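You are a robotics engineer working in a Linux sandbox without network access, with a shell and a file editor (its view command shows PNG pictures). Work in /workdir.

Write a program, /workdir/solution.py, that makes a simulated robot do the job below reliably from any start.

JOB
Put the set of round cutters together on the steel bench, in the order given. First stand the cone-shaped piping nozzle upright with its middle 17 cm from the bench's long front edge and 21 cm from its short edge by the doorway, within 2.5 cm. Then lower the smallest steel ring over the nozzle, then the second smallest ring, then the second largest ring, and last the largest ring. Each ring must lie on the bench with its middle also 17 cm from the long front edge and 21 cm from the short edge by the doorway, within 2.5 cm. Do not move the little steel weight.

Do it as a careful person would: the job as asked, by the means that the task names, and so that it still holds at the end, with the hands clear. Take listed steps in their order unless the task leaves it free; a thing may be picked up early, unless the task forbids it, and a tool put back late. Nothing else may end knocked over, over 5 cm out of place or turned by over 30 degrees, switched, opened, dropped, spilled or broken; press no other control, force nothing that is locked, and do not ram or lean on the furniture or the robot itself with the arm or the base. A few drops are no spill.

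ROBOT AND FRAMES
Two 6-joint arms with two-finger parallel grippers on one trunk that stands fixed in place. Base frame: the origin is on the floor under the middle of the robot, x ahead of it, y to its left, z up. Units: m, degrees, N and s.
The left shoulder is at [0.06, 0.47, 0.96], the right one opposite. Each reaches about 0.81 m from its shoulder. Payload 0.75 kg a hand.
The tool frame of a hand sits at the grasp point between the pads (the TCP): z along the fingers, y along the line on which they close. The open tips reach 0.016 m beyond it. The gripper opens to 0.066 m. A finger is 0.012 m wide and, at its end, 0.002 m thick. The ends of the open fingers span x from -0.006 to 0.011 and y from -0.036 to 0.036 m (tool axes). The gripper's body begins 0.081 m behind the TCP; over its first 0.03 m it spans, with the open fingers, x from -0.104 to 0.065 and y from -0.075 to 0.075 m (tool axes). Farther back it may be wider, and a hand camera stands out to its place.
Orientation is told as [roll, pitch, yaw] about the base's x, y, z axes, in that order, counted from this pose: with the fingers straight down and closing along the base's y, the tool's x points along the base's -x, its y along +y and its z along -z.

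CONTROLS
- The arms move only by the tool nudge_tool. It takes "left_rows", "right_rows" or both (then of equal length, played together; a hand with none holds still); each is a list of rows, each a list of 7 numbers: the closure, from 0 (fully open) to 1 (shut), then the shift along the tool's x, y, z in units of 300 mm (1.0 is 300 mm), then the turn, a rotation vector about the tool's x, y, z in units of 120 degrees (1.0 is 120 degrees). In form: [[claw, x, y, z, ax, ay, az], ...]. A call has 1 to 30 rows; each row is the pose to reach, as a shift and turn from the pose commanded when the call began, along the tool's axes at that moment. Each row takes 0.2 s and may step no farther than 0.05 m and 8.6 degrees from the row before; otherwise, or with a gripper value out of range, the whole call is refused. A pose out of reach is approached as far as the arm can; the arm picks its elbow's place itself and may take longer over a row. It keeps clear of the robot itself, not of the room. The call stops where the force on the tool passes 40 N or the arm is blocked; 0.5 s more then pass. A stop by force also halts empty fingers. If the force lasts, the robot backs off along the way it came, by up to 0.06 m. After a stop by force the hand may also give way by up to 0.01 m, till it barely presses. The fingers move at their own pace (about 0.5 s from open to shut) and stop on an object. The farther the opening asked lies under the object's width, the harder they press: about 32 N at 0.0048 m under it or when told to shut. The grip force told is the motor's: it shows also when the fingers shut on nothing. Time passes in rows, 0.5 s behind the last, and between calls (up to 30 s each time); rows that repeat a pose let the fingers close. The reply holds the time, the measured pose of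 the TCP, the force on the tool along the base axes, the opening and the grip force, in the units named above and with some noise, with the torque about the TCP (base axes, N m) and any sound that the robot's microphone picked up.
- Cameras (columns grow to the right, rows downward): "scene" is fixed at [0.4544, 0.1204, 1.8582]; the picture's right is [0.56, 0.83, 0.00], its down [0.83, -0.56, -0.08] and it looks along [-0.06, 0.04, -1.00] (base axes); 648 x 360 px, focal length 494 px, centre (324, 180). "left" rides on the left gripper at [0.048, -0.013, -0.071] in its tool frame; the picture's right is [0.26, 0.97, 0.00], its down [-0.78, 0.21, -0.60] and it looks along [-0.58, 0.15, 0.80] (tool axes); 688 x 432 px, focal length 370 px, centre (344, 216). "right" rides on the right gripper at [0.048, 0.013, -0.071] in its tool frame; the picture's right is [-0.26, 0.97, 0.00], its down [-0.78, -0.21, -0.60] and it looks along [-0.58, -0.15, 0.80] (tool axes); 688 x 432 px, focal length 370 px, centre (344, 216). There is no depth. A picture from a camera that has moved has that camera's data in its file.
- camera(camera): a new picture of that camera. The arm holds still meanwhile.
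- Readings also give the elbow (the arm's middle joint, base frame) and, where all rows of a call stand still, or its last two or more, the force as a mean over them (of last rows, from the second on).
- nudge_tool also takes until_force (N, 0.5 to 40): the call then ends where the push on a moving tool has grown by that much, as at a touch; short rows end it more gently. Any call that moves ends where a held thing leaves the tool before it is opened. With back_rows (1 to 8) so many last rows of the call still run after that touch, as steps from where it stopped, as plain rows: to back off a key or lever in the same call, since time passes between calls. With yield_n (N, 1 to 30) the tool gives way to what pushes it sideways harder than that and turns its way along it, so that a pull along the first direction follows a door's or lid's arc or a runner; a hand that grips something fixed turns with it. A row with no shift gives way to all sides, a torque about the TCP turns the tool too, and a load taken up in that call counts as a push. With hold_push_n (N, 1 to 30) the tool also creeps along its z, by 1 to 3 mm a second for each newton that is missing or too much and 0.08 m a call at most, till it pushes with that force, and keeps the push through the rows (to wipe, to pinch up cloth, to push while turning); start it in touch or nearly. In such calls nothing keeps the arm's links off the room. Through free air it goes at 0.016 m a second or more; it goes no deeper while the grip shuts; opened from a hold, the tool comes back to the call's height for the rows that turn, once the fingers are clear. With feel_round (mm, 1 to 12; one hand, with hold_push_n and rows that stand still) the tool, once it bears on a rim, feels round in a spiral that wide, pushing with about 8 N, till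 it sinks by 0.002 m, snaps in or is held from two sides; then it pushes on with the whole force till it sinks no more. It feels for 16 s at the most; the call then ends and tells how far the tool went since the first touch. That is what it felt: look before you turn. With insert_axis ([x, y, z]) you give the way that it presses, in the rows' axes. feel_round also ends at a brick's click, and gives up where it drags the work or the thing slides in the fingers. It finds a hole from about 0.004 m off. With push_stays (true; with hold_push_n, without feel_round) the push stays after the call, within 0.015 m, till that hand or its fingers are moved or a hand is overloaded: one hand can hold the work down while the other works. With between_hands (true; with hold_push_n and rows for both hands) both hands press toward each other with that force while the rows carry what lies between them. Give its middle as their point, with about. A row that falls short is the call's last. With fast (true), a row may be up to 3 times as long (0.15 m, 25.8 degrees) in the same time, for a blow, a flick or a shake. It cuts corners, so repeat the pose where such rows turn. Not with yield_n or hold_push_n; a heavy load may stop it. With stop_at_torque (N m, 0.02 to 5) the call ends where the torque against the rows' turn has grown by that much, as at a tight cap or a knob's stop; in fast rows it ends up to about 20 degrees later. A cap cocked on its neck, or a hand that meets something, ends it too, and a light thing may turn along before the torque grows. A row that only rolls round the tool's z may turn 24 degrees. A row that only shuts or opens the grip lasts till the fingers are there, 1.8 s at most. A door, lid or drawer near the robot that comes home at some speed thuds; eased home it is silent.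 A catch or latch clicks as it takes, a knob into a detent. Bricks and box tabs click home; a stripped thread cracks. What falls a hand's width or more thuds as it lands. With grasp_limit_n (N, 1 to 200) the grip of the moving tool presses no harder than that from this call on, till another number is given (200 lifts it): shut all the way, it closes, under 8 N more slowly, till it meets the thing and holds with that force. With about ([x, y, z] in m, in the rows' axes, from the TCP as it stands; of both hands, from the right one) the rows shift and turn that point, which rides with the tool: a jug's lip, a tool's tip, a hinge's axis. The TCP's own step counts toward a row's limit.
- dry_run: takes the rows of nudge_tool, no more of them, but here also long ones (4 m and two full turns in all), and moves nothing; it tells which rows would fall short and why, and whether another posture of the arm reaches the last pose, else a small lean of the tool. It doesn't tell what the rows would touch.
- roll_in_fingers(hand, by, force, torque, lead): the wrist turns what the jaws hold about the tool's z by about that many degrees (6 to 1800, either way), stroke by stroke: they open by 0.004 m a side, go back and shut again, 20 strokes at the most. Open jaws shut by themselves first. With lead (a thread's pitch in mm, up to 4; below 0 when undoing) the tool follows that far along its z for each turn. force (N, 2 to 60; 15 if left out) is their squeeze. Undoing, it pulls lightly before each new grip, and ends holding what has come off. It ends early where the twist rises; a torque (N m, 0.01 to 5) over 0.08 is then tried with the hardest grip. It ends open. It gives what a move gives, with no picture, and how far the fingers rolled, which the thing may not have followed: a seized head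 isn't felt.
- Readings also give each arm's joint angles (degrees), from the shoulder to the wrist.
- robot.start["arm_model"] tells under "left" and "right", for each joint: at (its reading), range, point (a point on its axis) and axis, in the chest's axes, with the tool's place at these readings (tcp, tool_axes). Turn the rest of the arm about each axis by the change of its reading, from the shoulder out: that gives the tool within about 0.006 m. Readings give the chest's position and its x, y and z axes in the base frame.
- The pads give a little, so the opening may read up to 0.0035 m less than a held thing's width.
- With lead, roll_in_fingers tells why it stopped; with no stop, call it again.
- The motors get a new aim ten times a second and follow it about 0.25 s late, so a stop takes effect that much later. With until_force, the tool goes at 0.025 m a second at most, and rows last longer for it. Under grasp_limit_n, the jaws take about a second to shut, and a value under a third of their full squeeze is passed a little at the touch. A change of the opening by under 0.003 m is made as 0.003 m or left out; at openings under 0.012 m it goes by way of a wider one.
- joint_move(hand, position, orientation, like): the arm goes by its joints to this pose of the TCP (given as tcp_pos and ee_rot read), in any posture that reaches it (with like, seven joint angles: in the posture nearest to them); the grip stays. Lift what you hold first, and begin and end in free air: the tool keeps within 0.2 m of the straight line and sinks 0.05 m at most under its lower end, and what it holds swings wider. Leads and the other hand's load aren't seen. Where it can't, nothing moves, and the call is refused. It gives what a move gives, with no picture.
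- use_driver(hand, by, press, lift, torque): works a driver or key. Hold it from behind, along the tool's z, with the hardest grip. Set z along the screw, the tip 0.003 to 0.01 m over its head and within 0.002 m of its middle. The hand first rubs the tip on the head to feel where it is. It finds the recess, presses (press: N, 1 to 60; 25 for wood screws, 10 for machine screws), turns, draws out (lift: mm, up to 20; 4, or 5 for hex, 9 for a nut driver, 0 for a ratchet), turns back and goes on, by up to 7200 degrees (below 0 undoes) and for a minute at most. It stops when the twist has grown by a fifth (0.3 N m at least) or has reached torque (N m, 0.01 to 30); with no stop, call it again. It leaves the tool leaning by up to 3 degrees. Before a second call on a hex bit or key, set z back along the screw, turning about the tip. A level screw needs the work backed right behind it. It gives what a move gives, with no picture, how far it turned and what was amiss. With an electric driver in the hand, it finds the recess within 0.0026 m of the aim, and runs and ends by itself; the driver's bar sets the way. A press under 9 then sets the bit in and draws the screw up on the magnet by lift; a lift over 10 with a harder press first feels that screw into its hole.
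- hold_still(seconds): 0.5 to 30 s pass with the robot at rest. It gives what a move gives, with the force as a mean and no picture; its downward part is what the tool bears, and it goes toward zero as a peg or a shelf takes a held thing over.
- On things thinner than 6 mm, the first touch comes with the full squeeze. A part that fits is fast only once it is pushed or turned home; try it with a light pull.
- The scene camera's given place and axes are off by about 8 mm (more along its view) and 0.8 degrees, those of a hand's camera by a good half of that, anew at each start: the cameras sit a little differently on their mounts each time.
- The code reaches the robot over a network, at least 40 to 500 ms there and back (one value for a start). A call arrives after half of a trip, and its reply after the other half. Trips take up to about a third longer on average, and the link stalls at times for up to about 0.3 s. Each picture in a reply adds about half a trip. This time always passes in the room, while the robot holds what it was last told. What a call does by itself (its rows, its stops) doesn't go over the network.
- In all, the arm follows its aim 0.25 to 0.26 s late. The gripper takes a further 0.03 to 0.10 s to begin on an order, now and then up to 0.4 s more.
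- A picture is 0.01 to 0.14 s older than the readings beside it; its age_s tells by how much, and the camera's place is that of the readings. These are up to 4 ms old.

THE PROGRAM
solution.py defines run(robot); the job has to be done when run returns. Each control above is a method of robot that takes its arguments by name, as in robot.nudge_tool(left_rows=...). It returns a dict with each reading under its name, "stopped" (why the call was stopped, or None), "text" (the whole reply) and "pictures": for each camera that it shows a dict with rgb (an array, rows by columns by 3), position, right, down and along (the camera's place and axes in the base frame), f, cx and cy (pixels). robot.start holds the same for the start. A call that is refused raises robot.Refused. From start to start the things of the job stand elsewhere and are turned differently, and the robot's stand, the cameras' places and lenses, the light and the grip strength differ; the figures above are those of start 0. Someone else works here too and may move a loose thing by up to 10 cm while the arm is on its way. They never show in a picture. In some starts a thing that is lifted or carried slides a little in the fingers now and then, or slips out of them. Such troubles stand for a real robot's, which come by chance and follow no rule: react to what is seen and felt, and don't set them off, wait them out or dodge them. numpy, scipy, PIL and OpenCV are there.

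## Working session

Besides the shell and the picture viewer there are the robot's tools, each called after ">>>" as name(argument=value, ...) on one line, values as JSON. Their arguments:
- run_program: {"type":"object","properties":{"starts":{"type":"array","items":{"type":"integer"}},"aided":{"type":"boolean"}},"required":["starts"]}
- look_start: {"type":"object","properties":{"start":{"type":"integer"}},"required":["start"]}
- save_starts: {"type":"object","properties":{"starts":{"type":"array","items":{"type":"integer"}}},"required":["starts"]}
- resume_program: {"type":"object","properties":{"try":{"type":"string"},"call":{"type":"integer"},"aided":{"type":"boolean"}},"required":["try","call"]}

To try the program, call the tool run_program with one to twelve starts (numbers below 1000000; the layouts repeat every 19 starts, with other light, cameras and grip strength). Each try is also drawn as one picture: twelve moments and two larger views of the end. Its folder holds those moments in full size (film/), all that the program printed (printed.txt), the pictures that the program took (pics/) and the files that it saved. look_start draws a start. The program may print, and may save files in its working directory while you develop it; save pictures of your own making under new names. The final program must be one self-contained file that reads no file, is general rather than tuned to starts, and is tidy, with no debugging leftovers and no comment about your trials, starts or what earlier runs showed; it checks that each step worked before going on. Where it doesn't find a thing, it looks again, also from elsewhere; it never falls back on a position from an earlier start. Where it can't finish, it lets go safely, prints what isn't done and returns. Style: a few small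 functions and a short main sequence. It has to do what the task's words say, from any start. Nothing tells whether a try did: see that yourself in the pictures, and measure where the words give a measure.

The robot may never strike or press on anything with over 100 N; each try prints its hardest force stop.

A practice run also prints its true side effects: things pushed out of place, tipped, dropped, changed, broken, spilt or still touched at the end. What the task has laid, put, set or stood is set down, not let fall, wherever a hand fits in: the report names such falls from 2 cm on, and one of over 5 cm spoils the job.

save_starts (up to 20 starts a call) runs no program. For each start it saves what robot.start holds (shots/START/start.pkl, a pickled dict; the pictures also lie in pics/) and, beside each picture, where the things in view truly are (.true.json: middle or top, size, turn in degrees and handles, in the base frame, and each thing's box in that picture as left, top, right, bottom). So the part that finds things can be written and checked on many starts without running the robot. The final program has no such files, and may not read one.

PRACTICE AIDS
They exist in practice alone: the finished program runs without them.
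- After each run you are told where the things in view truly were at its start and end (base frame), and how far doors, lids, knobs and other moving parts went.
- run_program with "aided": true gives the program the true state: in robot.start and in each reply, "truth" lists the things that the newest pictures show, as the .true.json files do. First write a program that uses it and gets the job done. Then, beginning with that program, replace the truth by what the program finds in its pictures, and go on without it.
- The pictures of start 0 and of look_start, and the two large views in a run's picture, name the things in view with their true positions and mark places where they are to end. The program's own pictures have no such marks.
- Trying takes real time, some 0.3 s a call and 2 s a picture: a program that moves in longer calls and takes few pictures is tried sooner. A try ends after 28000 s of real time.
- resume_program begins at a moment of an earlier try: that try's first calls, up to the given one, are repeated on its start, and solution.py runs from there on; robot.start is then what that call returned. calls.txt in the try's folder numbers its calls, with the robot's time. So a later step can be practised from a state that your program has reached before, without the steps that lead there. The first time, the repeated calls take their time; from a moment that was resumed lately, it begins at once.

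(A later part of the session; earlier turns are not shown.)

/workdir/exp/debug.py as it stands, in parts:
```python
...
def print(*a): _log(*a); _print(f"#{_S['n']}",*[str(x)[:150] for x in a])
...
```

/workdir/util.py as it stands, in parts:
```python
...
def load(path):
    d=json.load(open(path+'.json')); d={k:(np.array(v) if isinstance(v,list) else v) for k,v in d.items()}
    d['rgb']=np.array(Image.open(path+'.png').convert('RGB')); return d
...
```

```bash
cd /workdir; cat src/c_arm.py src/d_scene.py
```

```text
# ---------------------------------------------------------------- the arms

def hand_axes(yaw, tilt):
    """Tool axes with the fingers leaning by tilt toward the heading yaw; a tilt below 0 turns the camera's side up."""
    return yawed(yaw) @ pitched(-tilt) @ TOOL_DOWN


def between(start, end, pace):
    """Poses from start to end, at most pace and a few degrees apart."""
    gap = start.gap_to(end)
    count = int(np.ceil(max(np.linalg.norm(gap[:3]) / pace, np.linalg.norm(gap[3:]) / (2.8 * pace), 1e-6)))
    return [start.moved(gap[:3] * share, gap[3:] * share) for share in np.arange(1, count + 1) / count]


def aloft(pose):
    """The pose drawn back along the fingers till it is above all that stands on the bench."""
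    return pose @ Pose([0, 0, max(0, BENCH_Z + 0.125 - pose.place[2]) / min(pose.axes[2, 2], -0.3)])


class Arm:
    """One arm: its model, its readings, and moves that allow for its soft joints."""
    UPPER, FORE, HAND, SPAN = 0.306, 0.300, 0.200, 0.066
    BODY = [box((-22, 22), (-76, 76), (-96, -72)), box((40, 62), (-26, 26), (-92, -71)),
            box((-112, -20), (-24, 24), (-135, -86)), box((-35, 40), (-40, 40), (-200, -96))]
    # Degrees that a joint rests beyond its command after rising and after falling: at no reach, and more per metre.
    RISEN = np.array([[-0.1, -0.3, 0.0, -0.12, -0.1, -0.1], [0, 1.4, 0, 0, 0, 0]])
    FALLEN = np.array([[0.1, 0.15, 0.55, 0.12, 0.25, 0.1], [0, 4.5, 0, 0, 0, 0]])

    def __init__(self, robot, side):
        self.robot, self.side, self.reading = robot, side, robot.start
        chest = Pose(robot.start['chest position'], np.array(robot.start['chest axes']).T)
        self.shoulder = chest.carry(robot.start['arm_model'][side]['point'][1])
        self.claw, self.aim, self.adrift = 0.0, self.told, True
        # What the pictures tell of the readings' errors: the hand's twist, the camera's seat, the offset from the scene picture.
        self.twist, self.seat, self.offset = np.zeros(3), Pose(np.zeros(3)), np.zeros(3)

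    def read(self, name):
        return np.array(self.reading[f'{self.side}_{name}'], float)

    @property
    def opening(self):
        return float(self.read('opening'))

    @property
    def told(self):
        """The tool's pose as the motors tell it."""
        return Pose(self.read('tcp_pos'), Rotation.from_euler('xyz', self.read('ee_rot'), degrees=True).as_matrix() @ TOOL_DOWN)

    @property
    def tool(self):
        return self.twisted(self.told, 1)

    def heading(self, place):
        return bearing(place - self.shoulder)

    def twisted(self, pose, sense):
        return pose.moved(0, sense * yawed(self.heading(pose.place)) @ self.twist)

    def posture(self, pose):
        """The six joint angles for a pose, or for the nearest one that the arm stretches to."""
        wrist = pose.place - self.HAND * pose.axes[:, 2] - self.shoulder
        far = np.linalg.norm(wrist)
        rise, raised, bent = np.degrees(np.arccos(np.clip(
            [wrist[2] / far, (far ** 2 + self.UPPER ** 2 - self.FORE ** 2) / (2 * far * self.UPPER),
             (far ** 2 - self.UPPER ** 2 - self.FORE ** 2) / (2 * self.UPPER * self.FORE)], -1, 1)))
        hand = (yawed(bearing(wrist)) @ pitched(rise - raised + bent)).T @ pose.axes
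        return np.array([bearing(wrist), rise - raised, bent, bearing(hand[:, 2]), lean(hand), bearing(hand[2] * [-1, 1, 1])])

    def chain(self, joints):
        """The places of the elbow and the wrist, and the tool's pose, at these joint angles."""
        upper = Pose(self.shoulder, yawed(joints[0]) @ pitched(joints[1]))
        elbow = upper @ Pose(self.UPPER * UP, pitched(joints[2]))
        wrist = elbow @ Pose(self.FORE * UP, yawed(joints[3]) @ pitched(joints[4]) @ yawed(joints[5]))
        return elbow.place, wrist.place, wrist @ Pose(self.HAND * UP)

    def strain(self, *poses):
        """How awkward the worst of these poses is for the arm; out of reach it is infinite."""
        worst = 0
        for pose in poses:
            _, _, elbow, forearm, wrist, roll = self.posture(self.twisted(pose.moved(self.offset), -1))
            ease = min(1, (elbow - 16) / 32, (140 - elbow) / 10, (90 - abs(forearm)) / 30,
                       (120 - wrist) / 15, (wrist - 15) / 15, (168 - abs(roll)) / 6)
            if ease < 0:
                return np.inf
            worst = max(worst, 6 * (1 - ease) ** 2 + (lean(-pose.axes) / 45) ** 2 + (forearm / 50) ** 2 + (roll / 400) ** 2)
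        return worst

    def send(self, aims, **options):
        """Command a row for each pose."""
        rows = [[self.claw, *(self.aim.local(aim.place) / 0.3).tolist(),
                 *(np.degrees(turn_between(self.aim.axes, aim.axes) @ self.aim.axes) / 120).tolist()] for aim in aims]
        self.reading = self.robot.nudge_tool(**{f'{self.side}_rows': rows}, **options)
        self.aim = aims[-1]
        if self.reading['stopped']:
            self.aim, self.adrift = self.told, True
            raise Trouble(f'the {self.side} arm {self.reading["stopped"]}')

    def move(self, *poses, pace=0.025):
        """Go straight from pose to pose, leading each joint by what friction holds it back."""
        here, joints, aims = self.told, self.posture(self.told), [self.aim]
        lag = joints - self.posture(self.aim)
        for pose in poses:
            for here in between(here, self.twisted(pose, -1), pace):
                wanted, reach = self.posture(here), np.array([1, apart(here.place, self.shoulder)])
                if np.abs(wanted - joints).max() > 90:
                    raise Trouble(f'the {self.side} wrist does not turn that far')
                band = np.array([reach @ self.RISEN, reach @ self.FALLEN])
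                risen, fallen = band - self.adrift * band.mean(0)
                driven = np.abs(wanted - joints) > [0.04, 0.12, 0.06, 0.06, 0.06, 0.1]
                lag[driven] = np.where(wanted > joints, lag.clip(risen - 0.7, risen), lag.clip(fallen, fallen + 0.7))[driven]
                joints[driven] = wanted[driven]
                aims += between(aims[-1], self.chain(joints - lag)[2], 0.048)
            aims += aims[-1:] * 2
        for first in range(1, len(aims), 30):
            self.send(aims[first:first + 30])

    def settle(self, pose, within=0.0015, pace=0.015):
        """Go to a pose and correct till the tool is there."""
        for _ in range(4):
            self.move(pose, pace=pace)
            miss = np.linalg.norm((pose.place - self.tool.place) * [1, 1, 0.6])
            if miss < within:
                return
        if miss > 0.005:
            raise Trouble(f'something is in the way of the {self.side} hand')

    def way(self, start, end):
        """Poses that lead to the end: straight if the arm can follow, else as its joints would go, but no lower."""
        if self.strain(*between(start, end, 0.03)) < np.inf:
            return [end]
        first, last = self.posture(start), self.posture(end)
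        count, least = int(np.abs(last - first).max() / 30) + 1, min(start.place[2], end.place[2])
        poses = [self.chain(first + (last - first) * k / count)[2] for k in range(1, count)]
        return [pose.moved(UP * max(0, least - pose.place[2])) for pose in poses] + [end]

    def travel(self, pose):
        """Go to a pose, passing high over the bench."""
        self.move(aloft(self.tool), *self.way(aloft(self.tool), aloft(pose)), pose, pace=0.04)

    def park(self):
        """Go to the side of the robot, clear of the bench and of the scene camera's view."""
        place = self.shoulder * [1, 0.96, 1] + [0.18, 0, 0.13]
        pose = Pose(place, hand_axes(self.heading(place), 0))
        if np.linalg.norm(self.tool.place - place) > 0.04 and self.reading is not self.robot.start:
            self.travel(pose)
        if self.adrift:
            self.reading = self.robot.joint_move(hand=self.side, position=place.tolist(), orientation=[0, 0, self.heading(place)],
                                                 like=list(self.robot.start[f'{self.side}_joint angles']))
            self.adrift = bool(self.reading['stopped'])
            self.aim = self.told if self.adrift else pose

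    def grip(self, opening, **options):
        """Open or shut the fingers on the spot."""
        self.claw = float(np.clip(1 - opening / self.SPAN, 0, 1))
        self.send([self.aim] * 4, **options)

    def links(self):
        """Convex bodies that cover the arm."""
        elbow, wrist, _ = self.chain(self.posture(self.told))
        cube = box((-45, 45), (-45, 45), (-45, 45))
        limbs = [np.vstack([cube + elbow, cube + end]) for end in (self.shoulder, wrist)]
        return limbs + [self.tool.carry(part) for part in self.BODY + Fingers(self.opening).bodies()]

    def calibrate(self, picture):
        """Find how the hand's camera sits, from the open fingers in its picture."""
        seen = find(View(picture), Fingers(self.SPAN), self.told, (0.004, 0.005, 0.01, 0.01))
        self.seat = seen.pose.inverse() @ self.told

    def look(self):
        """A new picture from the hand, with the fingers left out."""
        view = View(self.robot.camera(camera=self.side)['pictures'][self.side], self.tool @ self.seat @ self.told.inverse())
        for finger in Fingers(self.opening).bodies():
            view.block(self.tool.carry(finger), 4)
        return view

    def level_by(self, pose):
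        """Correct the hand's twist by a thing that stands level; tells that thing's corrected pose."""
        in_hand = self.tool.inverse() @ pose
        twist = self.twist + righting(pose.axes) @ yawed(self.heading(self.tool.place))
        if np.linalg.norm(twist) < np.radians(LEVEL):
            self.twist = twist
        return self.tool @ in_hand


# ---------------------------------------------------------------- the bench from above

def bench_grid(frame, xs, ys):
    return frame.carry(np.dstack([*np.meshgrid(xs, ys, indexing='ij'), np.zeros((len(xs), len(ys)))]))


def peaks(scores, size, count):
    """The cells of the highest local maxima."""
    cells = np.argwhere(scores == ndimage.maximum_filter(scores, size, mode='wrap'))
    return [tuple(cell) for cell in cells[np.argsort(-scores[tuple(cells.T)])[:count]]]


def pattern_of(shape, lean):
    """How a shape shows from above, leaning so many cells per metre of height, as layers and a window."""
    cells = np.dstack(np.mgrid[-32:33, -32:33]) @ [1, 1j] + 1e-6
    slices = [(cells - lean * (level - 0.015), (np.interp(level, shape.levels, shape.radii) - shape.wall / 2) / CELL)
              for level in np.linspace(0, shape.height, 9)]
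    gaps = np.array([abs(offsets) - radius for offsets, radius in slices])
    ways = np.array([(offsets / abs(offsets)) ** 2 for offsets, _ in slices])
    outside, inside = gaps.min(0), 1 / (1 + np.exp(gaps.min(0)))
    if shape in RINGS:
        edges = np.exp(-gaps[-1] ** 2 / 3) * ways[-1] + 0.6 * np.exp(-gaps[0] ** 2 / 3) * ways[0]
        wall, window = (outside < 0) & (gaps.max(0) > 0), outside < 5
        shine, shade = (0.5 - gaps[-1] ** 2 / 1.5) * np.exp(-gaps[-1] ** 2 / 1.5), -0.2 * (wall + inside)
    else:
        edges = 0.6 * np.exp(-outside ** 2 / 3) * np.take_along_axis(ways, gaps.argmin(0)[None], 0)[0]
        wall, window = 2 * inside, outside < 8
        shine, shade = 0 * inside, -0.15 / (1 + np.exp(outside / 2 - 1)) + (0.3 if shape is WEIGHT else -0.1) * inside
    layers = [edges.real, edges.imag, np.maximum(abs(edges), 0.4 * wall) / 2, shine, shade]
    return np.float32(np.dstack(layers) * window[..., None]), np.float32(window)


class Overhead:
    """The scene picture laid flat, as layers: edge directions, edge strength, bright lines and shade."""

    def __init__(self, view, goal=None):
        self.view, self.grid = view, bench_grid(Pose([0.086, -0.664, BENCH_Z]), np.arange(464) * CELL, np.arange(764) * CELL)
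        pixels = view.pixels(self.grid + 0.015 * UP).astype(np.float32)
        grey = np.log(np.float32(view.rgb).mean(2) + 8)
        grey = cv2.remap(grey, pixels, None, cv2.INTER_CUBIC, borderMode=cv2.BORDER_REPLICATE)
        self.seen = view.sample(view.clear, pixels) > 0
        by_x, by_y = np.gradient(cv2.GaussianBlur(grey, (0, 0), 0.6))
        (xx, xy), yy = np.gradient(by_x), np.gradient(by_y, axis=1)
        edges = (by_x + 1j * by_y) ** 2 + (xx - yy + 2j * xy) * (xx + yy)
        noise = 30 * np.percentile(abs(edges)[self.seen], 30) + 1e-6
        edges /= abs(edges) + noise
        shade = cv2.GaussianBlur(grey, (0, 0), 1) - (cv2.medianBlur(np.uint8(45 * grey), 61) + 0.5) / 45
        layers = [edges.real, edges.imag, abs(edges) / 2, -np.tanh((xx + yy) / np.sqrt(noise)) / 2, 0.4 * np.tanh(10 * shade)]
        self.layers = np.float32(np.dstack(layers) * self.seen[..., None])
        self.remoteness = 0 if goal is None else 0.4 * np.maximum(np.linalg.norm(self.grid - goal, axis=2) - 0.25, 0)

    def likeness(self, shape):
        """How much each place looks like the shape standing there."""
        scores = np.zeros(self.seen.shape)
        for row, column in 50 * np.argwhere(self.seen[32:-32, 32:-32].reshape(8, 50, 14, 50).any((1, 3))):
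            ray = self.grid[row + 57, column + 57] - self.view.camera.place
            pattern, window = pattern_of(shape, -ray[:2] @ [1, 1j] / ray[2] / CELL)
            tile = self.layers[row:row + 114, column:column + 114]
            match = sum(cv2.matchTemplate(tile[..., k], pattern[..., k], cv2.TM_CCORR) for k in range(5))
            power = cv2.matchTemplate((tile ** 2).sum(2), window, cv2.TM_CCORR)
            whole = (pattern ** 2).sum(2)
            shown = cv2.matchTemplate(np.float32(self.seen[row:row + 114, column:column + 114]), whole, cv2.TM_CCORR)
            scores[row + 32:row + 82, column + 32:column + 82] = match / np.sqrt((power + 3) * (0.7 * shown + 0.3 * whole.sum()))
        return scores

    def keep(self, cells):
        """Leave out all but these cells."""
        self.seen &= cells
        self.layers *= self.seen[..., None]

    def leave_out(self, shape, place):
        ray = place - self.view.camera.place
        for level in (-0.015, shape.height - 0.015):
            self.keep(np.linalg.norm(self.grid - place + level * (ray / ray[2] - UP), axis=2) > shape.radius + 0.004)

    def clutter(self, spread):
        return cv2.GaussianBlur(2 * self.layers[..., 2], (0, 0), spread / CELL)

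    def rings(self, rings):
        """The places of those of the rings that are seen, each on a spot of its own, the surest first."""
        if not rings:
            return {}
        scores = np.array([self.likeness(ring) * self.seen - self.remoteness for ring in rings])
        spots = [np.s_[row - 6:row + 7, column - 6:column + 7] for row, column in peaks(scores.max(0), 35, 6)]
        table = np.array([[score[spot].max(initial=0) for spot in spots] for score in scores])
        pairs = sorted(zip(*linear_sum_assignment(table, maximize=True)), key=lambda pair: -table[pair])
        return {rings[k]: self.grid[spots[at]][peaks(scores[k][spots[at]], 1, 1)[0]] for k, at in pairs if table[k, at] > 0.36}

    def traces(self, ring):
        """The places that look faintly like a ring, the most like it first."""
        scores = self.likeness(ring) * self.seen - self.remoteness
        return [self.grid[cell] for cell in peaks(scores, 35, 2) if scores[cell] > 0.28]

    def arrivals(self, earlier):
        """The places where something lies that an earlier picture did not show."""
        gain = (self.clutter(0.012) - earlier.clutter(0.012)) * ndimage.minimum_filter(earlier.seen, 25) - self.remoteness
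        return [self.grid[cell] for cell in peaks(gain, 35, 2) if gain[cell] > 0.2]

    def nearest(self, shape, place):
        """Where the shape most likely stands, close to a place."""
        scores = self.likeness(shape) - (np.linalg.norm(self.grid - place, axis=2) / 0.08) ** 2
        return self.grid[np.unravel_index(scores.argmax(), scores.shape)]

    def small_things(self):
        """The places of small lone things, the most like the nozzle first."""
        nozzle, weight = self.likeness(NOZZLE), self.likeness(WEIGHT)
        scores = (np.maximum(nozzle, weight) - np.maximum(self.clutter(0.035) - 0.2, 0)) * self.seen - self.remoteness
        cells = [cell for cell in peaks(scores, 21, 5) if scores[cell] > 0.38]
        return [self.grid[cell] for cell in sorted(cells, key=lambda cell: 0.5 * weight[cell] - nozzle[cell] - scores[cell] / 2)]

    def free_places(self):
        room = ndimage.distance_transform_edt(self.seen & (self.clutter(0.004) < 0.3)) * CELL
        return self.grid[::15, ::15][room[::15, ::15] > 0.045]


def level_slopes(view, grid):
    """The slopes of brightness and of tint along a grid's two directions, and what of the grid is in sight."""
    pixels = view.pixels(grid)
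    colours = np.log(view.sample(np.float32(view.rgb), pixels) + 8)
    seen = cv2.erode(view.sample(view.clear, pixels), np.ones((5, 5))) > 0
    slopes = []
    for layer, blur in ((colours.mean(2), 0.6), (colours[..., 0] - colours[..., 2], 1.0)):
        by_x, by_y = np.gradient(cv2.GaussianBlur(layer, (0, 0), blur))
        size = np.hypot(by_x, by_y)
        slopes.append(seen * (by_x + 1j * by_y) / np.hypot(size, 4 * np.percentile(size[seen], 30) + 0.01))
    return np.complex64(np.dstack(slopes)), np.float32(seen)


def first_lines(slopes, seen):
    """For a line from each cell along its row: how surely it is a long edge with no other close inside it."""
    def along(cells):
        return cv2.blur(cells, (130, 1), anchor=(0, 0), borderType=cv2.BORDER_CONSTANT)
    strength = np.abs(cv2.blur(slopes, (15, 1))).max(2)
    crest = strength >= cv2.dilate(strength, np.ones((3, 1)))
    edge = cv2.dilate(np.clip(4 * strength - 1, 0, 1) * crest, np.ones((3, 1)))
    support = along(edge * seen) / (along(seen) + 0.1)
    sure = np.clip((support - 0.35) / 0.3, 0, 1)
    return sure - np.roll(cv2.dilate(sure, np.ones((50, 1)), anchor=(0, 0)), -4, 0) + support


def corner_at(view, places, yaw):
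    """The best corner whose short edge runs at this yaw: near the robot, and with these places on it."""
    frame, steps = Pose(np.median(places, axis=0), yawed(yaw)), np.arange(-0.45, 0.35, 0.0025)
    grid = bench_grid(frame, steps, steps)
    slopes, seen = level_slopes(view, grid)
    front, side = first_lines(slopes.real, seen), first_lines(slopes.imag.swapaxes(0, 1), seen.T).T
    lines = 0.7 * np.minimum(front, side) + 0.15 * (front + side)
    held = sum(np.outer(steps < x, steps < y) for x, y, _ in frame.local(places))
    scores = lines + 0.2 * held - np.hypot(grid[..., 0], grid[..., 1])
    cell = np.unravel_index(scores.argmax(), scores.shape)
    return scores[cell] * (lines[cell] > 1), yaw, Pose(grid[cell], frame.axes)


def find_corner(view):
    """The near corner of the bench that the rings lie on, with x along the short edge and y along the front edge."""
    places = np.array(list(Overhead(view).rings(RINGS).values()))
    if not len(places):
        raise Trouble('no ring is seen from above')
    _, yaw, _ = max(corner_at(view, places, yaw) for yaw in np.arange(-134, 45, 2))
    score, _, corner = max(corner_at(view, places, yaw + change) for change in np.arange(-2, 2.1, 0.5))
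    if score <= 0:
        raise Trouble("the bench's corner is not seen")
    return corner


def find_bowl(view, corner):
    """The place of the mixing bowl, or None."""
    guesses = bench_grid(corner, [0.2, 0.45], [0.2, 0.45]).reshape(-1, 3)
    seen = max((find(view, BOWL, Pose(guess), (0.08, 0.001, 0.01, 0.01), 3) for guess in guesses),
               key=lambda sighting: sighting.score)
    return seen.pose.place if seen.score > 0.1 else None


class Survey:
    """What lies where on the bench, given how it looked at first and the things that have been put together."""

    def __init__(self, view, first_view, corner, placed):
        self.goal, self.placed = corner.carry([FROM_FRONT, FROM_SIDE, 0]), list(placed)
        top, loose = Overhead(view, self.goal), [ring for ring in RINGS if ring not in placed]
        top.keep((corner.local(top.grid)[..., :2] > 0.008).all(2))
        self.nest = top.nearest(placed[-1], self.goal) if placed else self.goal
        self.things = [(shape, self.nest) for shape in placed]
        bowl = find_bowl(view, corner)
        self.things += [] if bowl is None else [(BOWL, bowl)]
        for shape, place in self.things:
            top.leave_out(shape, place)
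        self.rings = top.rings(loose)
        for ring, place in self.rings.items():
            top.leave_out(ring, place)
        self.small, self.faint = top.small_things(), top.traces(loose[0]) if loose else []
        self.new = top.arrivals(Overhead(first_view))
        self.things += list(self.rings.items()) + [(NOZZLE, place) for place in self.small]
        free = [place for place in top.free_places() if 0.09 < apart(place, self.goal) < 0.18]
        self.free = free[::len(free) // 10 + 1]

    def places_of(self, shape):
        """Where a shape may be, the likeliest place first."""
        if shape is NOZZLE:
            return self.small + self.new
        return [place for ring, place in self.rings.items() if ring is shape] + self.new + self.faint

    def allows(self, shape, pose):
        """Whether a shape can be at a pose: someone may have shifted it since, but a fallen one shows from above."""
        return lean(pose.axes) < LEVEL or any(apart(shape.middle(pose), place) < 0.045 for place in self.places_of(shape) + [self.nest])

    def is_home(self, pose):
        """Whether a ring at this pose lies flat on the bench round the things that were put together."""
        return bool(self.placed and np.linalg.norm(pose.place - self.nest) < 0.02 and lean(pose.axes) < LEVEL)

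    def in_way_of(self, shape):
        """A loose ring that leaves no room for a shape at the nest, or None."""
        return next((ring for ring, place in self.rings.items()
                     if ring is not shape and apart(place, self.nest) < ring.radius + shape.radius + 0.012), None)

    def others(self, shape, start, nest=True):
        """All things but the one that lies at the start, with or without those of the nest."""
        return [(other, place) for other, place in self.things
                if (nest if place is self.nest else other is not shape or apart(place, start) > 0.03)]
```

```bash
cd /workdir; cat src/e_plan.py; sed -n 1,260p src/f_job.py
```

```text
# ---------------------------------------------------------------- planning

def is_wide(shape):
    """Rings too wide for the hand are pinched by their wall."""
    return 2 * shape.radius > Arm.SPAN - 0.006


def gape(shape):
    """How far the fingers open to take a shape."""
    return 0.028 if is_wide(shape) else min(Arm.SPAN, 2 * shape.radius + 0.018)


def hold_of(shape, tilt, side):
    """The pose of a gripped thing in the tool's axes; the cone is met by the middle of the fingers' ends, not by a corner."""
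    axes = hand_axes(0, tilt)
    if is_wide(shape):
        return Pose([0, side * (shape.radius - shape.wall / 2), shape.height - 0.008] - axes @ [0.004, 0, 0.016], axes).inverse()
    back = np.interp(tilt, (-55, -30, 30, 55), (0, -0.004, 0.004, 0)) if shape is NOZZLE else 0
    return Pose([-back, 0, 0.02] - axes @ [0.004, 0, 0.009], axes).inverse()


def holding(hold, pose, axes):
    """The tool pose, near these axes, that has a held thing at a pose, whatever its spin."""
    trim = np.cross((axes @ hold.axes)[:, 2], pose.axes[:, 2])
    axes = turn(unit(trim) * np.interp(np.linalg.norm(trim), (0.035, 0.22, 0.23), (0, 0.2, 0))) @ axes
    return Pose(pose.place - axes @ hold.place, axes)


def hover(place, axes):
    """A tool pose from which the hand's camera sees a place on the bench well."""
    pose = Pose(place + 0.015 * UP, axes) @ Pose([0.03, 0, -0.09])
    return pose.moved(UP * max(0, place[2] + 0.085 - pose.place[2]))


def hand_parts(opening):
    return np.array(Arm.BODY + [part for finger in Fingers.BOXES for part in Fingers(opening).both(finger)])


def clearance(tool, parts, points):
    """How near the hand comes to any of the points; the fingertips may come nearer to the bench than its body."""
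    local = tool.local(points)[:, None]
    gaps = np.maximum(np.maximum(parts.min(1) - local, local - parts.max(1)), 0)
    heights = tool.carry(parts)[..., 2].min(1) - BENCH_Z
    return min(np.sqrt((gaps ** 2).sum(2).min()), heights[:len(Arm.BODY)].min() - 0.004, heights.min() + 0.012)


def stances(arms, shape, pose, things):
    """For each arm, tilt and side of the grip: the hand's ways to hold a thing at a pose, as (strain, spin, axes)."""
    points = np.vstack([other.skin(Pose(place)) for other, place in things if apart(place, pose.place) < 0.25] + [UP])
    parts, place, floor = hand_parts(gape(shape)), below(shape.middle(pose)), shape.bottom(pose) - 0.006
    leaning = Pose(pose.place, turn(-righting(pose.axes)))
    frames = [leaning @ Pose(np.zeros(3), yawed(bearing(pose.axes[:, 2]) + yaw)) for yaw in range(0, 360, 10)]
    ways = {}
    for tilt, side in itertools.product(range(-155, 156, 5), (1, -1) if is_wide(shape) else (0,)):
        grip = hold_of(shape, tilt, side).inverse()
        tools = [tool for tool in (frame @ grip for frame in frames)
                 if tool.axes[2, 0] < 0.72 and tool.axes[2, 2] < -0.49 and tool.carry(parts)[..., 2].min() > floor]
        for arm, tool in itertools.product(arms, tools):
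            strain = arm.strain(tool.moved(0.05 * UP), aloft(tool), aloft(hover(place, tool.axes)))
            if strain < np.inf:
                strain += 12 * max(0, 1 - clearance(tool, parts, points) / 0.016) ** 2
                ways.setdefault((arm, tilt, side), []).append((strain, arm.posture(tool) @ [1, 0, 0, 0, 0, -1], tool.axes))
    return {way: sorted(choices, key=lambda choice: choice[0])[:8] for way, choices in ways.items()}


def blindness(arm, tilt, side):
    """How badly the hand's camera sees the nest through a ring that is held in this way."""
    behind_finger = side == {'left': -1, 'right': 1}[arm.side]
    return min(12, (max(0, tilt + (25 if behind_finger else 10)) / 10) ** 2) + 1.5 * behind_finger


class Plan:
    """The easiest way to carry a shape from one pose to another in one grip; a fallen thing may be stood up aslant."""

    def __init__(self, shape, start, taking, end, putting, nests):
        self.shape, self.start, self.end, self.nests, self.strain = shape, start, end, nests, np.inf
        threads = nests and shape in RINGS
        slants = (0, 20, -20) if lean(start.axes) > 60 > lean(end.axes) and not threads else (0,)
        for ((arm, tilt, side), takes), slant in itertools.product(taking.items(), slants):
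            extra = blindness(arm, tilt, side) * threads + abs(slant) / 10
            for take, put in itertools.product(takes, putting.get((arm, tilt + slant, side), [])):
                strain = take[0] + put[0] + extra + ((take[1] - put[1]) / 120) ** 2
                if strain < self.strain and abs(take[1] - put[1]) < 170:
                    self.strain, self.arm, self.tilt, self.side = strain, arm, tilt, side
                    self.taking, self.putting = take[2], put[2]
        self.effort = self.strain + 2 + 5 * apart(start.place, end.place)


def stopovers(survey, shape, start):
    """Poses in which a thing may be put down on its way: upright, or if it has fallen also lying another way."""
    poses = [Pose(place) for place in survey.free]
    if lean(start.axes) > 60:
        places = [below(shape.middle(start))] + sorted(survey.free, key=lambda place: place[0])[:6:2]
        poses += [shape.resting(place, lean(start.axes), heading) for place in places for heading in range(0, 360, 40)]
    return poses


def wary(ways, failures):
    """The ways to hold a thing, with more strain on those that are like a plan that failed."""
    def doubt(arm, tilt, side):
        return sum(0.3 + 0.5 * (abs(tilt - plan.tilt) < 10 and side == plan.side) for plan in failures if plan.arm is arm)
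    return {way: [(strain + doubt(*way), *rest) for strain, *rest in choices] for way, choices in ways.items()}


def plan_move(arms, survey, shape, start, aside, failures):
    """A plan that takes a thing to the nest, or to a free place if it is to go aside or has to change grips there."""
    things, nest = survey.others(shape, start.place), Pose(survey.nest)
    taking = wary(stances(arms, shape, start, things), [plan for plan in failures if plan.shape is shape])
    putting = stances(arms, shape, nest, survey.others(shape, start.place, nest=False))
    direct = Plan(shape, start, taking, nest, putting, True)
    choices = [(np.inf if aside else direct.strain, direct)]
    if taking and choices[0][0] > 8:
        stops = [(stop, stances(arms, shape, stop, things)) for stop in stopovers(survey, shape, start)]
        rest = [Plan(shape, *stop, nest, putting, True).strain for stop in stops]
        hops = np.array([[Plan(shape, *stop, *other, False).effort if other is not stop else 0 for other in stops] for stop in stops])
        for _ in range(2 * bool(stops)):
            rest = (hops + rest).min(1)
        firsts = [Plan(shape, start, taking, *stop, False) for stop in stops]
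        choices += [(first.effort + more, first) for first, more in zip(firsts, rest)]
    cost, plan = min(choices, key=lambda choice: choice[0])
    if cost == np.inf:
        raise Trouble(f'the {shape.name} is out of reach')
    return plan


# ---------------------------------------------------------------- looking with the hand

# How far off a guess may be: metres level and upward, and degrees of lean.
ANYWHERE, ROUGH, NEAR, CLOSE = (0.03, 0.008, 10), (0.016, 0.011, 3), (0.007, 0.004, 2), (0.003, 0.003, 1.5)
ON_BENCH, BESIDE, NUDGED = (0.016, 0.005, 1), (0.004, 0.0005, 0.1), (0.0015, 0.001, 0.1)
HELD, SLID, HOME, DROPPED = (0.003, 0.003, 3), (0.005, 0.005, 10), (0.006, 0.0015, 0.7), (0.02, 0.003, 7)


def sighting(view, shape, guess, doubt):
    return find(view, shape, guess, (*doubt, 20 if shape is NOZZLE else 0.01))


def sight(view, shape, guess, doubt, share=0.15, support=0.45):
    """The pose of a shape near a guess, or None if the picture does not show it there."""
    seen = sighting(view, shape, guess, doubt)
    plain = seen.support > support and seen.share > share
    return seen.pose if plain and abs(seen.pose.place[2] - guess.place[2]) < 0.002 + 2 * doubt[1] else None


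def sight_again(view, shape, guess):
    """Find a shape once more from close by; reflections on the nozzle may have made it seem smaller and farther off."""
    if shape is NOZZLE:
        nearer = guess.moved(0.01 * unit(view.camera.place - guess.place))
        guess = max(guess, nearer, key=lambda pose: sighting(view, shape, pose, CLOSE).score)
    return sight(view, shape, guess, CLOSE)


def nested(shape):
    """A shape as it shows in the nest."""
    return shape if shape is NOZZLE else Nest([(shape, Pose(np.zeros(3)))])


def is_false_nozzle(view, pose):
    """Whether what was taken for the nozzle looks more like the weight or the flank of a ring."""
    spot = Pose(NOZZLE.middle(pose) * [1, 1, 0] + UP * NOZZLE.bottom(pose))
    support = sighting(view, NOZZLE, pose, CLOSE).support
    rivals = [(shape, sight(view, shape, spot, ROUGH if shape in RINGS else NEAR, 0.5, support))
              for shape in [WEIGHT] + RINGS * int(support < 0.7)]
    return any(rival and apart(rival.place, spot.place) < shape.radius + 0.004 for shape, rival in rivals)


def is_false_ring(view, ring, pose):
    """Whether what was taken for a ring looks more like a larger one that lies farther off."""
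    ray = pose.carry(UP * ring.height) - view.camera.place
    own, *larger = (sighting(view, other, pose.moved(ray * (other.radius / ring.radius - 1)), HELD).support
                    for other in RINGS[RINGS.index(ring):][:2])
    return any(support > own + 0.035 for support in larger)


def ways_to_lie(shape, place):
    return [Pose(place)] + [shape.resting(place, leaning, heading) for leaning in shape.leanings for heading in range(0, 360, 30)]


def likeliest(sightings):
    """The pose of the best sighting, or None if none is plain."""
    plain = [seen for seen in sightings if seen.score > 0.25 and seen.share > 0.5]
    return max(plain, key=lambda seen: seen.score).pose if plain else None


def seek(view, shape, place):
    """The pose of a shape on the bench about a place, however it has come to lie, or None."""
    sightings = [sighting(view, shape, guess, ANYWHERE) for guess in ways_to_lie(shape, place)]
    return likeliest(seen for seen in sightings if abs(shape.bottom(seen.pose) - place[2]) < 0.02)


def seek_at_nest(view, ring, place):
    """The pose of a ring that lies round the nest, on it or beside it, or None."""
    def is_borne(pose):
        most = NOZZLE.height if apart(ring.middle(pose), place) < ring.radius + 0.005 else 0.008
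        return -0.005 < ring.bottom(pose) - place[2] < most
    home = sighting(view, nested(ring), Pose(place), HOME)
    guesses = ways_to_lie(ring, place) + [Pose(place + ring.height * UP)] if home.support < 0.75 else []
    sightings = [home] + [sighting(view, ring, guess, DROPPED) for guess in guesses]
    return likeliest(seen for seen in sightings if is_borne(seen.pose))


def views_of(arm, place, axes):
    """Pictures of a place on the bench, from one side and then from another."""
    for shift in ([0, 0, 0], [0.012, 0.025, -0.04]):
        arm.travel(hover(place, axes) @ Pose(shift))
        yield arm.look()


def inspect(arm, shape, expected, axes):
    """Find a shape where it is expected or near there; tells its pose as the arm has it, or None."""
    guess = expected.moved(arm.offset)
    place = below(shape.middle(guess)) + arm.offset[2] * UP
    for view in views_of(arm, place, axes):
        pose = sight(view, shape, guess, ROUGH, 0.5) or seek(view, shape, place)
        if pose and not (is_false_nozzle(view, pose) if shape is NOZZLE else is_false_ring(view, shape, pose)):
            return arm.level_by(pose)
    return None


def read_nest(arm, placed, place, axes):
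    """Look at the things that were put together; tells the pose of each one that is there, from the outermost in."""
    best = {}
    for view in views_of(arm, place + arm.offset, axes):
        found, guess = {}, Pose(place + arm.offset)
        for shape in placed[::-1]:
            pose = sight(view, nested(shape), guess, BESIDE if found else ON_BENCH, 0.15 if found else 0.5)
            if pose:
                found[shape] = guess = pose
                view.screens.append((shape, pose))
            elif not found:
                break
        best = max(best, found, key=len)
        if len(best) == len(placed):
            break
    return best


def follow_nest(view, found, doubt):
    """Find the nest again, first as a whole and then its outermost thing by itself; tells the new poses."""
    outer, before = next(iter(found.items()))
    parts = [(shape, before.inverse() @ pose) for shape, pose in found.items()]
    whole = sight(view, Nest(parts), before, doubt, 0.1)
    if whole is None:
        raise Trouble('the nest is not seen through the ring in the hand')
    return {shape: whole @ at for shape, at in parts} | {outer: sight(view, nested(outer), whole, NUDGED) or whole}


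# ---------------------------------------------------------------- handling

class Carry:
    """One thing on its way in one hand."""
    OVER_RINGS, OVER_TIP = 0.04, NOZZLE.height + 0.014
    LIGHT, FIRM = 7, 200  # newtons of grip; a hard squeeze can shoot the cone out of the fingers

    def __init__(self, plan, others):
        self.plan, self.arm, self.shape, self.axes = plan, plan.arm, plan.shape, plan.putting
        self.hold, self.origin, self.height = hold_of(plan.shape, plan.tilt, plan.side), None, self.OVER_RINGS
        if any(other is NOZZLE and off_path(place, plan.start.place, plan.end.place) < plan.shape.radius + 0.02
               for other, place in others):
            self.height = self.OVER_TIP

    @property
    def pose(self):
        return self.arm.tool @ self.hold

    def at(self, pose, height=0.0, axes=None):
        """The tool pose that has the thing so high over a pose."""
        return holding(self.hold, pose.moved(height * UP), self.axes if axes is None else axes)

    def grasp(self, pose):
        """The tool pose that grips the thing at a pose, with the fingertips off the bench."""
        tool = self.at(pose, 0, self.plan.taking)
        room = tool.carry(hand_parts(gape(self.shape)))[..., 2].min() - self.shape.bottom(pose)
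        return tool.moved(UP * max(0, 0.001 - room))

    def take(self, pose):
        """Grip the thing that was seen at a pose, and lift it."""
        arm, shape = self.arm, self.shape
        arm.grip(gape(shape))
        arm.travel(self.grasp(pose) @ Pose([0, 0, -0.045]))
        arm.settle(self.grasp(pose) @ Pose([0, 0, -0.03]), within=0.003)
        pose = sight_again(arm.look(), shape, pose)
        if pose is None:
            raise Trouble(f'the {shape.name} is no longer where it was')
        arm.settle(self.grasp(pose), within=0.002)
        arm.grip(0, grasp_limit_n=self.LIGHT if shape is NOZZLE else self.FIRM)
        if not self.gripped():
            raise Trouble(f'the fingers did not get the {shape.name}')
        self.origin, self.hold = pose, arm.tool.inverse() @ pose
        arm.move(arm.tool.moved(self.height * UP), pace=0.015)

    def gripped(self):
        """Whether the fingers stand as far apart as the thing is thick."""
        width = 2 * self.shape.radius
        least, most = (0.0005, 0.007) if is_wide(self.shape) else (min(width - 0.008, width * 0.8 - 0.01), width + 0.003)
        return least < self.arm.opening < most

    def check(self):
        """See how the thing sits in the fingers; tells the picture."""
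        view = self.arm.look()
        held, slid = (sighting(view, self.shape, self.pose, doubt) for doubt in (HELD, SLID))
        seen = slid if slid.score > held.score + 0.025 else held
        if seen.support < 0.3 or not self.gripped():
            raise Trouble(f'the {self.shape.name} is not seen in the hand')
        self.hold = self.arm.tool.inverse() @ seen.pose
        view.screens.append((self.shape, seen.pose))
        return view

    def sink(self, tool):
        """Go down to a tool pose in short steps; tells whether nothing bore the thing on the way."""
        left, before = self.arm.tool.place[2] - tool.place[2], np.inf
        while 0.0025 < left < before - 0.002:
            self.arm.move(tool.moved(UP * max(0, left - 0.005)), pace=0.005)
            left, before = self.arm.tool.place[2] - tool.place[2], left
        return left < 0.005

    def touch_down(self):
        """Sink straight down till the bench bears the thing."""
        if self.sink(self.arm.tool.moved(-0.04 * UP)):
            raise Trouble(f'the {self.shape.name} finds no support')

    def set_down(self, pose):
        """Carry the thing to a pose and set it on the bench."""
        self.arm.move(*self.arm.way(self.arm.tool, self.at(pose, self.height)))
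        self.check()
        self.arm.settle(self.at(pose, 0.016), within=0.002)
        self.touch_down()

    def bring_over(self, nest, inner):
        """Carry a ring up to the nest, and then over the nozzle's tip."""
        short = nest.moved((self.shape.radius + inner.radius + 0.01) * unit(self.origin.place - nest.place))
        self.arm.move(*self.arm.way(self.arm.tool, self.at(short, self.height)), self.at(short, self.OVER_TIP))
        self.check()
        self.arm.move(self.at(short, self.OVER_TIP), self.at(nest, self.OVER_TIP), pace=0.015)

    def look_through(self, found, doubt):
        """See the ring and, through it, the things of the nest; tells their poses."""
        found = follow_nest(self.check(), found, doubt)
        if lean(next(iter(found.values())).axes.T @ self.pose.axes) > LEVEL:
            raise Trouble(f'the {self.shape.name} has turned in the fingers')
        return found

    def thread(self, rim, found):
        """Sink a ring past a rim, a pinched one till the fingertips are just above that; tells whether it went, and level."""
        tool = self.at(rim, -0.02)
        if is_wide(self.shape):
            tool = tool.moved(UP * (rim.place[2] + 0.002 - tool.carry(Fingers.BLADE)[:, 2].min()))
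        if not self.sink(tool):
            return False
        view = self.arm.look()
        view.screens += found.items()
        return lean((sight(view, self.shape, self.pose, SLID, support=0.65) or rim).axes) < LEVEL

    def lower_over(self, found):
        """Lower a ring round the things of the nest; where it catches, lift it and come down a little turned and aside."""
        inner = next(iter(found))
        self.bring_over(found[inner], inner)
        for count in range(7):
            found = self.look_through(found, NEAR)
            self.sink(self.at(found[inner], inner.height + 0.008))
            found = self.look_through(found, CLOSE)
            if self.thread(found[inner].moved(yawed(144 * count) @ [0.0004 * count, 0, inner.height]), found):
                return None if is_wide(self.shape) else self.touch_down()
            turned = yawed((12, -12, 0)[count % 3]) @ self.plan.putting
            self.axes = turned if self.arm.strain(self.at(found[inner], 0, turned)) < np.inf else self.plan.putting
            self.arm.move(self.at(found[inner], self.OVER_TIP), pace=0.015)
        raise Trouble(f'the {self.shape.name} does not go over the {inner.name}')

    def put_away(self):
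        """Set the thing where it came from, or aside if it did not stand there, as long as the fingers have it."""
        if self.origin and self.gripped():
            pose, axes = (self.origin, self.plan.taking) if self.plan.nests else (self.plan.end.moved(self.arm.offset), None)
            raised = self.arm.tool.moved(UP * max(0, self.OVER_TIP + pose.place[2] - self.pose.place[2]))
            self.arm.move(raised, *self.arm.way(raised, self.at(pose, self.OVER_TIP, axes)), self.at(pose, 0.02, axes), pace=0.015)
            self.touch_down()

    def let_go(self):
        self.arm.grip(max(self.arm.opening, 0.014 if is_wide(self.shape) else gape(self.shape)))
        self.arm.move(self.arm.tool @ Pose([0, 0, -0.05]), pace=0.015)
        self.arm.grip(Arm.SPAN)


# ---------------------------------------------------------------- the job
```

```bash
cd /workdir; sed -n 260,420p src/f_job.py; cat tnest.py vw.py mk.sh meas.py
```

```text
# ---------------------------------------------------------------- the job

class Job:
    """What has been put together so far, and where the other things were last seen or looked for in vain."""

    def __init__(self, robot):
        self.robot, self.first_view, self.corner, self.viewpoint = robot, None, None, None
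        self.placed, self.in_place, self.failed = [], [], []
        self.arms = [Arm(robot, side) for side in ('left', 'right')]
        self.unused, self.last, self.misses, self.slack = set(self.arms), {}, [], 0.008
        for arm in self.arms:
            arm.calibrate(robot.start['pictures'][arm.side])

    def survey(self):
        """Park the arms and look at the bench from above."""
        for arm in self.arms:
            arm.park()
        view = View(self.robot.camera(camera='scene')['pictures']['scene'])
        for link in self.arms[0].links() + self.arms[1].links():
            view.block(link, 2)
        self.corner, self.first_view = self.corner or find_corner(view), self.first_view or view
        return Survey(view, self.first_view, self.corner, self.placed)

    def lead(self, survey, shape):
        """The most likely pose of a shape among those that were searched least; where the hand keeps failing comes later."""
        last = self.last.get(shape, Pose(survey.goal))
        spots = [Pose(place) for place in survey.places_of(shape)]
        near = [spot for spot in spots if apart(spot.place, last.place) < 0.12 or shape not in self.last]
        round_about = [Pose(below(last.place) + yawed(yaw) @ [far, 0, 0]) for far in (0.08, 0.18) for yaw in range(0, 360, 60)]
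        poses = near[:2 * (lean(last.axes) < LEVEL)] + [last] + near + spots
        poses.sort(key=lambda pose: sum(apart(pose.place, plan.start.place) < 0.03 for plan in self.failed) // 2)
        poses += [pose for pose in round_about if (self.corner.local(pose.place)[:2] > 0.02).all()]
        return min(poses, key=lambda pose: sum(apart(pose.place, miss) < 0.015 for miss in self.misses))

    def align(self, arm, offset):
        """Note how far an arm's readings lie from the picture from above; an arm not used so far is taken to be alike."""
        self.unused -= {arm}
        for each in self.unused | {arm}:
            each.offset = offset

    def locate(self, survey, shape, aside):
        """Find a shape with a hand's camera; tells the plan for it and its pose as that arm has it."""
        expected = self.lead(survey, shape)
        self.misses.append(expected.place)
        for _ in range(3):
            on_nest = bool(self.placed) and apart(shape.middle(expected), survey.nest) < shape.radius + self.placed[-1].radius
            plan = plan_move(self.arms, survey, shape, expected, aside or on_nest, self.failed)
            arm, pose = plan.arm, inspect(plan.arm, shape, expected, plan.taking)
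            if pose is None or not survey.allows(shape, pose.moved(-arm.offset)):
                break
            if not on_nest:
                self.align(arm, np.r_[arm.offset[:2], shape.bottom(pose) - BENCH_Z])
            seen = self.last[shape] = pose.moved(-arm.offset)
            alike = lean(expected.axes.T @ seen.axes) < LEVEL
            surveyed = any(np.array_equal(expected.place, place) for place in survey.places_of(shape))
            if alike and np.linalg.norm(seen.place - expected.place) < 0.022:
                self.align(arm, pose.place - expected.place if surveyed else arm.offset)
                self.misses.clear()
                return plan, pose
            if alike and surveyed and not self.placed and np.linalg.norm(pose.place - expected.place) < 0.055:
                self.align(arm, pose.place - expected.place)
                self.misses.clear()
                raise Trouble(f'the cameras differ on the place of the {shape.name}; looking again')
            expected = seen
        raise Trouble(f'the {shape.name} is not where it seemed to be')

    def check_nest(self, survey):
        """See that all that was placed still lies together; tells the pose of each, from the outermost in."""
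        arm, axes = self.viewpoint
        found = read_nest(arm, self.placed, survey.nest, axes)
        if not found or len(self.placed) == 2 > len(found):
            lost = self.placed[0 if found else -1]
            self.placed, self.last[lost] = ORDER[:ORDER.index(lost)], Pose(survey.nest)
            raise Trouble(f'the {lost.name} is not in its place')
        self.align(arm, found[self.placed[-1]].place - survey.nest)
        self.in_place = [shape for shape, pose in found.items() if apart(pose.place - arm.offset, survey.goal) < TOLERANCE]
        return found

    def confirm(self, survey, ring):
        """See how a ring lies that was let go at the nest, and count it as placed if it lies round that."""
        arm, axes = self.viewpoint
        place = survey.nest + arm.offset
        pose = next(filter(None, (seek_at_nest(view, ring, place) for view in views_of(arm, place, axes))), None)
        if pose:
            self.last[ring] = pose.moved(-arm.offset)
            self.placed += [ring] * survey.is_home(self.last[ring])

    def move(self, survey, plan, pose):
        """Take a thing that was seen at a pose to where the plan has it end."""
        shape, found = plan.shape, None
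        if plan.nests and self.placed:
            self.viewpoint = plan.arm, plan.putting
            found = self.check_nest(survey)
        carry = Carry(plan, survey.others(shape, plan.start.place, not plan.nests))
        try:
            carry.take(pose)
            if found:
                carry.lower_over(found)
            else:
                carry.set_down(plan.end.moved(plan.arm.offset))
                self.placed += [shape] * plan.nests
        except Trouble:
            self.failed.append(plan)
            carry.put_away()
            raise
        finally:
            if carry.origin:
                self.last[shape] = Pose(below(shape.middle(carry.pose) - plan.arm.offset))
            carry.let_go()
            if found and apart(self.last[shape].place, survey.nest) < 0.06:
                self.confirm(survey, shape)

    def step(self):
        """Look at the bench and do the next thing that is to do."""
        survey = self.survey()
        if self.placed == [NOZZLE] and apart(survey.nest, survey.goal) > self.slack:
            self.placed, self.slack = [], self.slack + 0.002
        elif self.placed == ORDER:
            self.check_nest(survey)
        else:
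            due = ORDER[len(self.placed)]
            shape = survey.in_way_of(due) or due
            plan, pose = self.locate(survey, shape, shape is not due)
            if shape is due and survey.is_home(pose.moved(-plan.arm.offset)):
                self.placed.append(shape)
            else:
                self.move(survey, plan, pose)


def attempt(robot, action):
    """Do something and tell of any trouble on the way."""
    try:
        action()
    except (Trouble, robot.Refused) as trouble:
        print(f'Trouble: {trouble}')


def run(robot):
    job, furthest, in_vain = Job(robot), 0, 0
    while len(job.in_place) < len(ORDER) and in_vain < PATIENCE:
        attempt(robot, job.step)
        in_vain = 0 if len(job.placed) > furthest else in_vain + 1
        furthest = max(furthest, len(job.placed))
    for arm in job.arms:
        attempt(robot, arm.park)
    missing = [shape.name for shape in ORDER if shape not in job.in_place]
    print(f'Not done. Not seen in place: {", ".join(missing)}.' if missing else 'Done.')
import glob,pickle,numpy as np
rows=[]
for f in sorted(glob.glob('runs/rep_*/data.pkl')+glob.glob('runs/02[0-9]_*/data.pkl')+glob.glob('runs/03[0-9]_*/data.pkl')):
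    try: L=pickle.load(open(f,'rb'))
    except Exception: continue
    for i,d in enumerate(L):
        fits=[x for x in d['fits'] if x['by']=='read_nest']
        if fits and fits[0]['share']>0:
            x=fits[0]; g=(x['pose'][0]-x['guess'][0])*1000; name=x['shape'] if isinstance(x['shape'],str) else x['shape'][0][0]
            ray=x['guess'][0]-d['camera'][0]
            rows.append((f,i,name,g,x['support'],np.degrees(np.arctan2(np.hypot(*ray[:2]),-ray[2]))))
pickle.dump(rows,open('/tmp/nest_rows.pkl','wb'))
for name in ['nozzle','44 mm ring','54 mm ring','64 mm ring','74 mm ring']:
    z=np.array([r[3][2] for r in rows if r[2]==name]); print(name,len(z),np.percentile(z,[0,5,25,50,75,95,100]).round(1))
for r in rows:
    if abs(r[3][2])>4.5 and r[2]!='nozzle': print(r[0].split('/')[1],r[1],r[2],r[3].round(1),round(r[4],2),round(r[5]))
import sys,glob,pickle
from util import *
exec(''.join(open(f).read() for f in sorted(glob.glob('src/[a-f]_*.py'))))
SH={s.name:s for s in ORDER+[WEIGHT,BOWL]}
def shp(x): return SH[x] if isinstance(x,str) else Nest([(SH[n],Pose(*p)) for n,p in x])
def view_of(d):
    pl,ax=d['camera']; v=View(dict(position=pl,right=ax[:,0],down=ax[:,1],along=ax[:,2],f=d['f'],cx=d['centre'][0]+.5,cy=d['centre'][1]+.5,rgb=cv2.imdecode(d['rgb'],1)))
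    for f in Fingers(d['opening']).bodies(): v.block(Pose(*d['tool']).carry(f),4)
    return v
def overlay(d,v=None,fits=None):
    v=v or view_of(d); im=v.rgb.copy()
    for k,f in enumerate(fits or d['fits']):
        v.screens=[(SH[n],Pose(*p)) for n,p in f['screens']]
        pts,px,n,w,vis=v.trace(shp(f['shape']),Pose(*f['pose']))
        for p,q in zip(px,vis): cv2.circle(im,tuple(int(x) for x in p+.5),1,[(0,255,0),(0,255,255),(255,255,0),(255,0,255),(255,255,255)][k%5] if q else (255,0,0),-1)
    return im
def log(run): return pickle.load(open(glob.glob(f'runs/*{run}/data.pkl')[-1],'rb'))
if __name__=='__main__':
    L=log(sys.argv[1]); ims=[]
    for a in sys.argv[2:]:
        d=L[int(a.rstrip('r'))]; im=view_of(d).rgb.copy() if a.endswith('r') else overlay(d); cv2.putText(im,a,(5,20),0,.7,(255,255,0),2); ims.append(im)
    while len(ims)%2: ims.append(ims[0]*0)
    save('pics/a.png',np.vstack([np.hstack(ims[i:i+2]) for i in range(0,len(ims),2)]))
#!/bin/sh
cd /workdir
if [ "$1" = final ]; then cat src/[a-g]_*.py > solution.py; else cat src/[a-g]_*.py exp/debug.py $1 > solution.py; fi
python -m py_compile solution.py && python -c "import runpy; runpy.run_path('solution.py')" && echo built
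import sys,re
from util import *
# usage: meas.py < pasted "start: x y x y ..." lines
for line in sys.stdin:
    s,*v=line.split(); s=int(s); v=np.array(v,float).reshape(-1,2)
    T,c,ex,ey=layout(s); g=(c+.17*ex+.21*ey)[:2]
    print(s,'goal',g.round(3),'mm off',(np.linalg.norm(v-g,axis=1)*1000).round().astype(int))
```

```bash
cd /workdir; export OMP_NUM_THREADS=1 OPENBLAS_NUM_THREADS=1; python tnest.py; python - <<'E'
import pickle
L=pickle.load(open('runs/rep_042_start91/data.pkl','rb'))
d=L[28]; print(d.keys()); print([ (f['by'],f['shape'] if isinstance(f['shape'],str) else f['shape'][0][0],f['support'],f['share'],f.get('doubt')) for f in d['fits']]); print(d['fits'][0].keys())
E
```

```text
nozzle 82 [-10.9  -7.   -4.2  -2.6  -0.8   1.3   3. ]
44 mm ring 67 [-4.6 -1.4 -0.4  0.   0.8  2.6  3.3]
54 mm ring 60 [-5.  -3.8 -1.4 -0.5 -0.   2.3  3.7]
64 mm ring 54 [-14.   -6.6  -2.5  -0.7   0.2   1.4   1.9]
74 mm ring 34 [-10.   -4.9  -1.1  -0.1   0.3   2.8   4.3]
020_start1 36 64 mm ring [ 2.9  7.4 -7.8] 0.78 12
020_start1 43 74 mm ring [ 0.   2.6 -5.6] 0.76 12
021_start13 30 64 mm ring [-1.7  1.8 -4.6] 0.83 15
021_start8 30 64 mm ring [ 0.8 -2.1 -5.4] 0.81 10
026_start20 35 74 mm ring [ 1.6 -0.3 -4.6] 0.81 12
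026_start25 25 54 mm ring [ 0.7 -3.9 -5. ] 0.96 10
034_start22 30 64 mm ring [-2.1 -4.4 -5.5] 0.81 16
034_start29 45 64 mm ring [ 0.8  0.7 -5. ] 0.84 6
038_start73 33 64 mm ring [-1.7 -1.4 -4.6] 0.87 6
rep_036_start63 16 44 mm ring [ 9.6  4.8 -4.6] 0.67 53
rep_036_start69 31 64 mm ring [-3.9  1.7 -6.1] 0.82 6
rep_037_start72 38 74 mm ring [ -0.9  -1.5 -10. ] 0.79 3
rep_042_start85 36 64 mm ring [  7.3   6.  -11.9] 0.73 14
rep_042_start91 28 64 mm ring [ -1.9  -1.4 -14. ] 0.83 3
dict_keys(['rgb', 'camera', 'f', 'centre', 'tool', 'opening', 'side', 'fits', 'truth', 'call'])
[('read_nest', '64 mm ring', np.float64(0.8270770856738415), np.float64(1.0), (0.016, 0.005, 1, 0.01))]
dict_keys(['shape', 'guess', 'doubt', 'pose', 'support', 'share', 'score', 'screens', 'by'])
```

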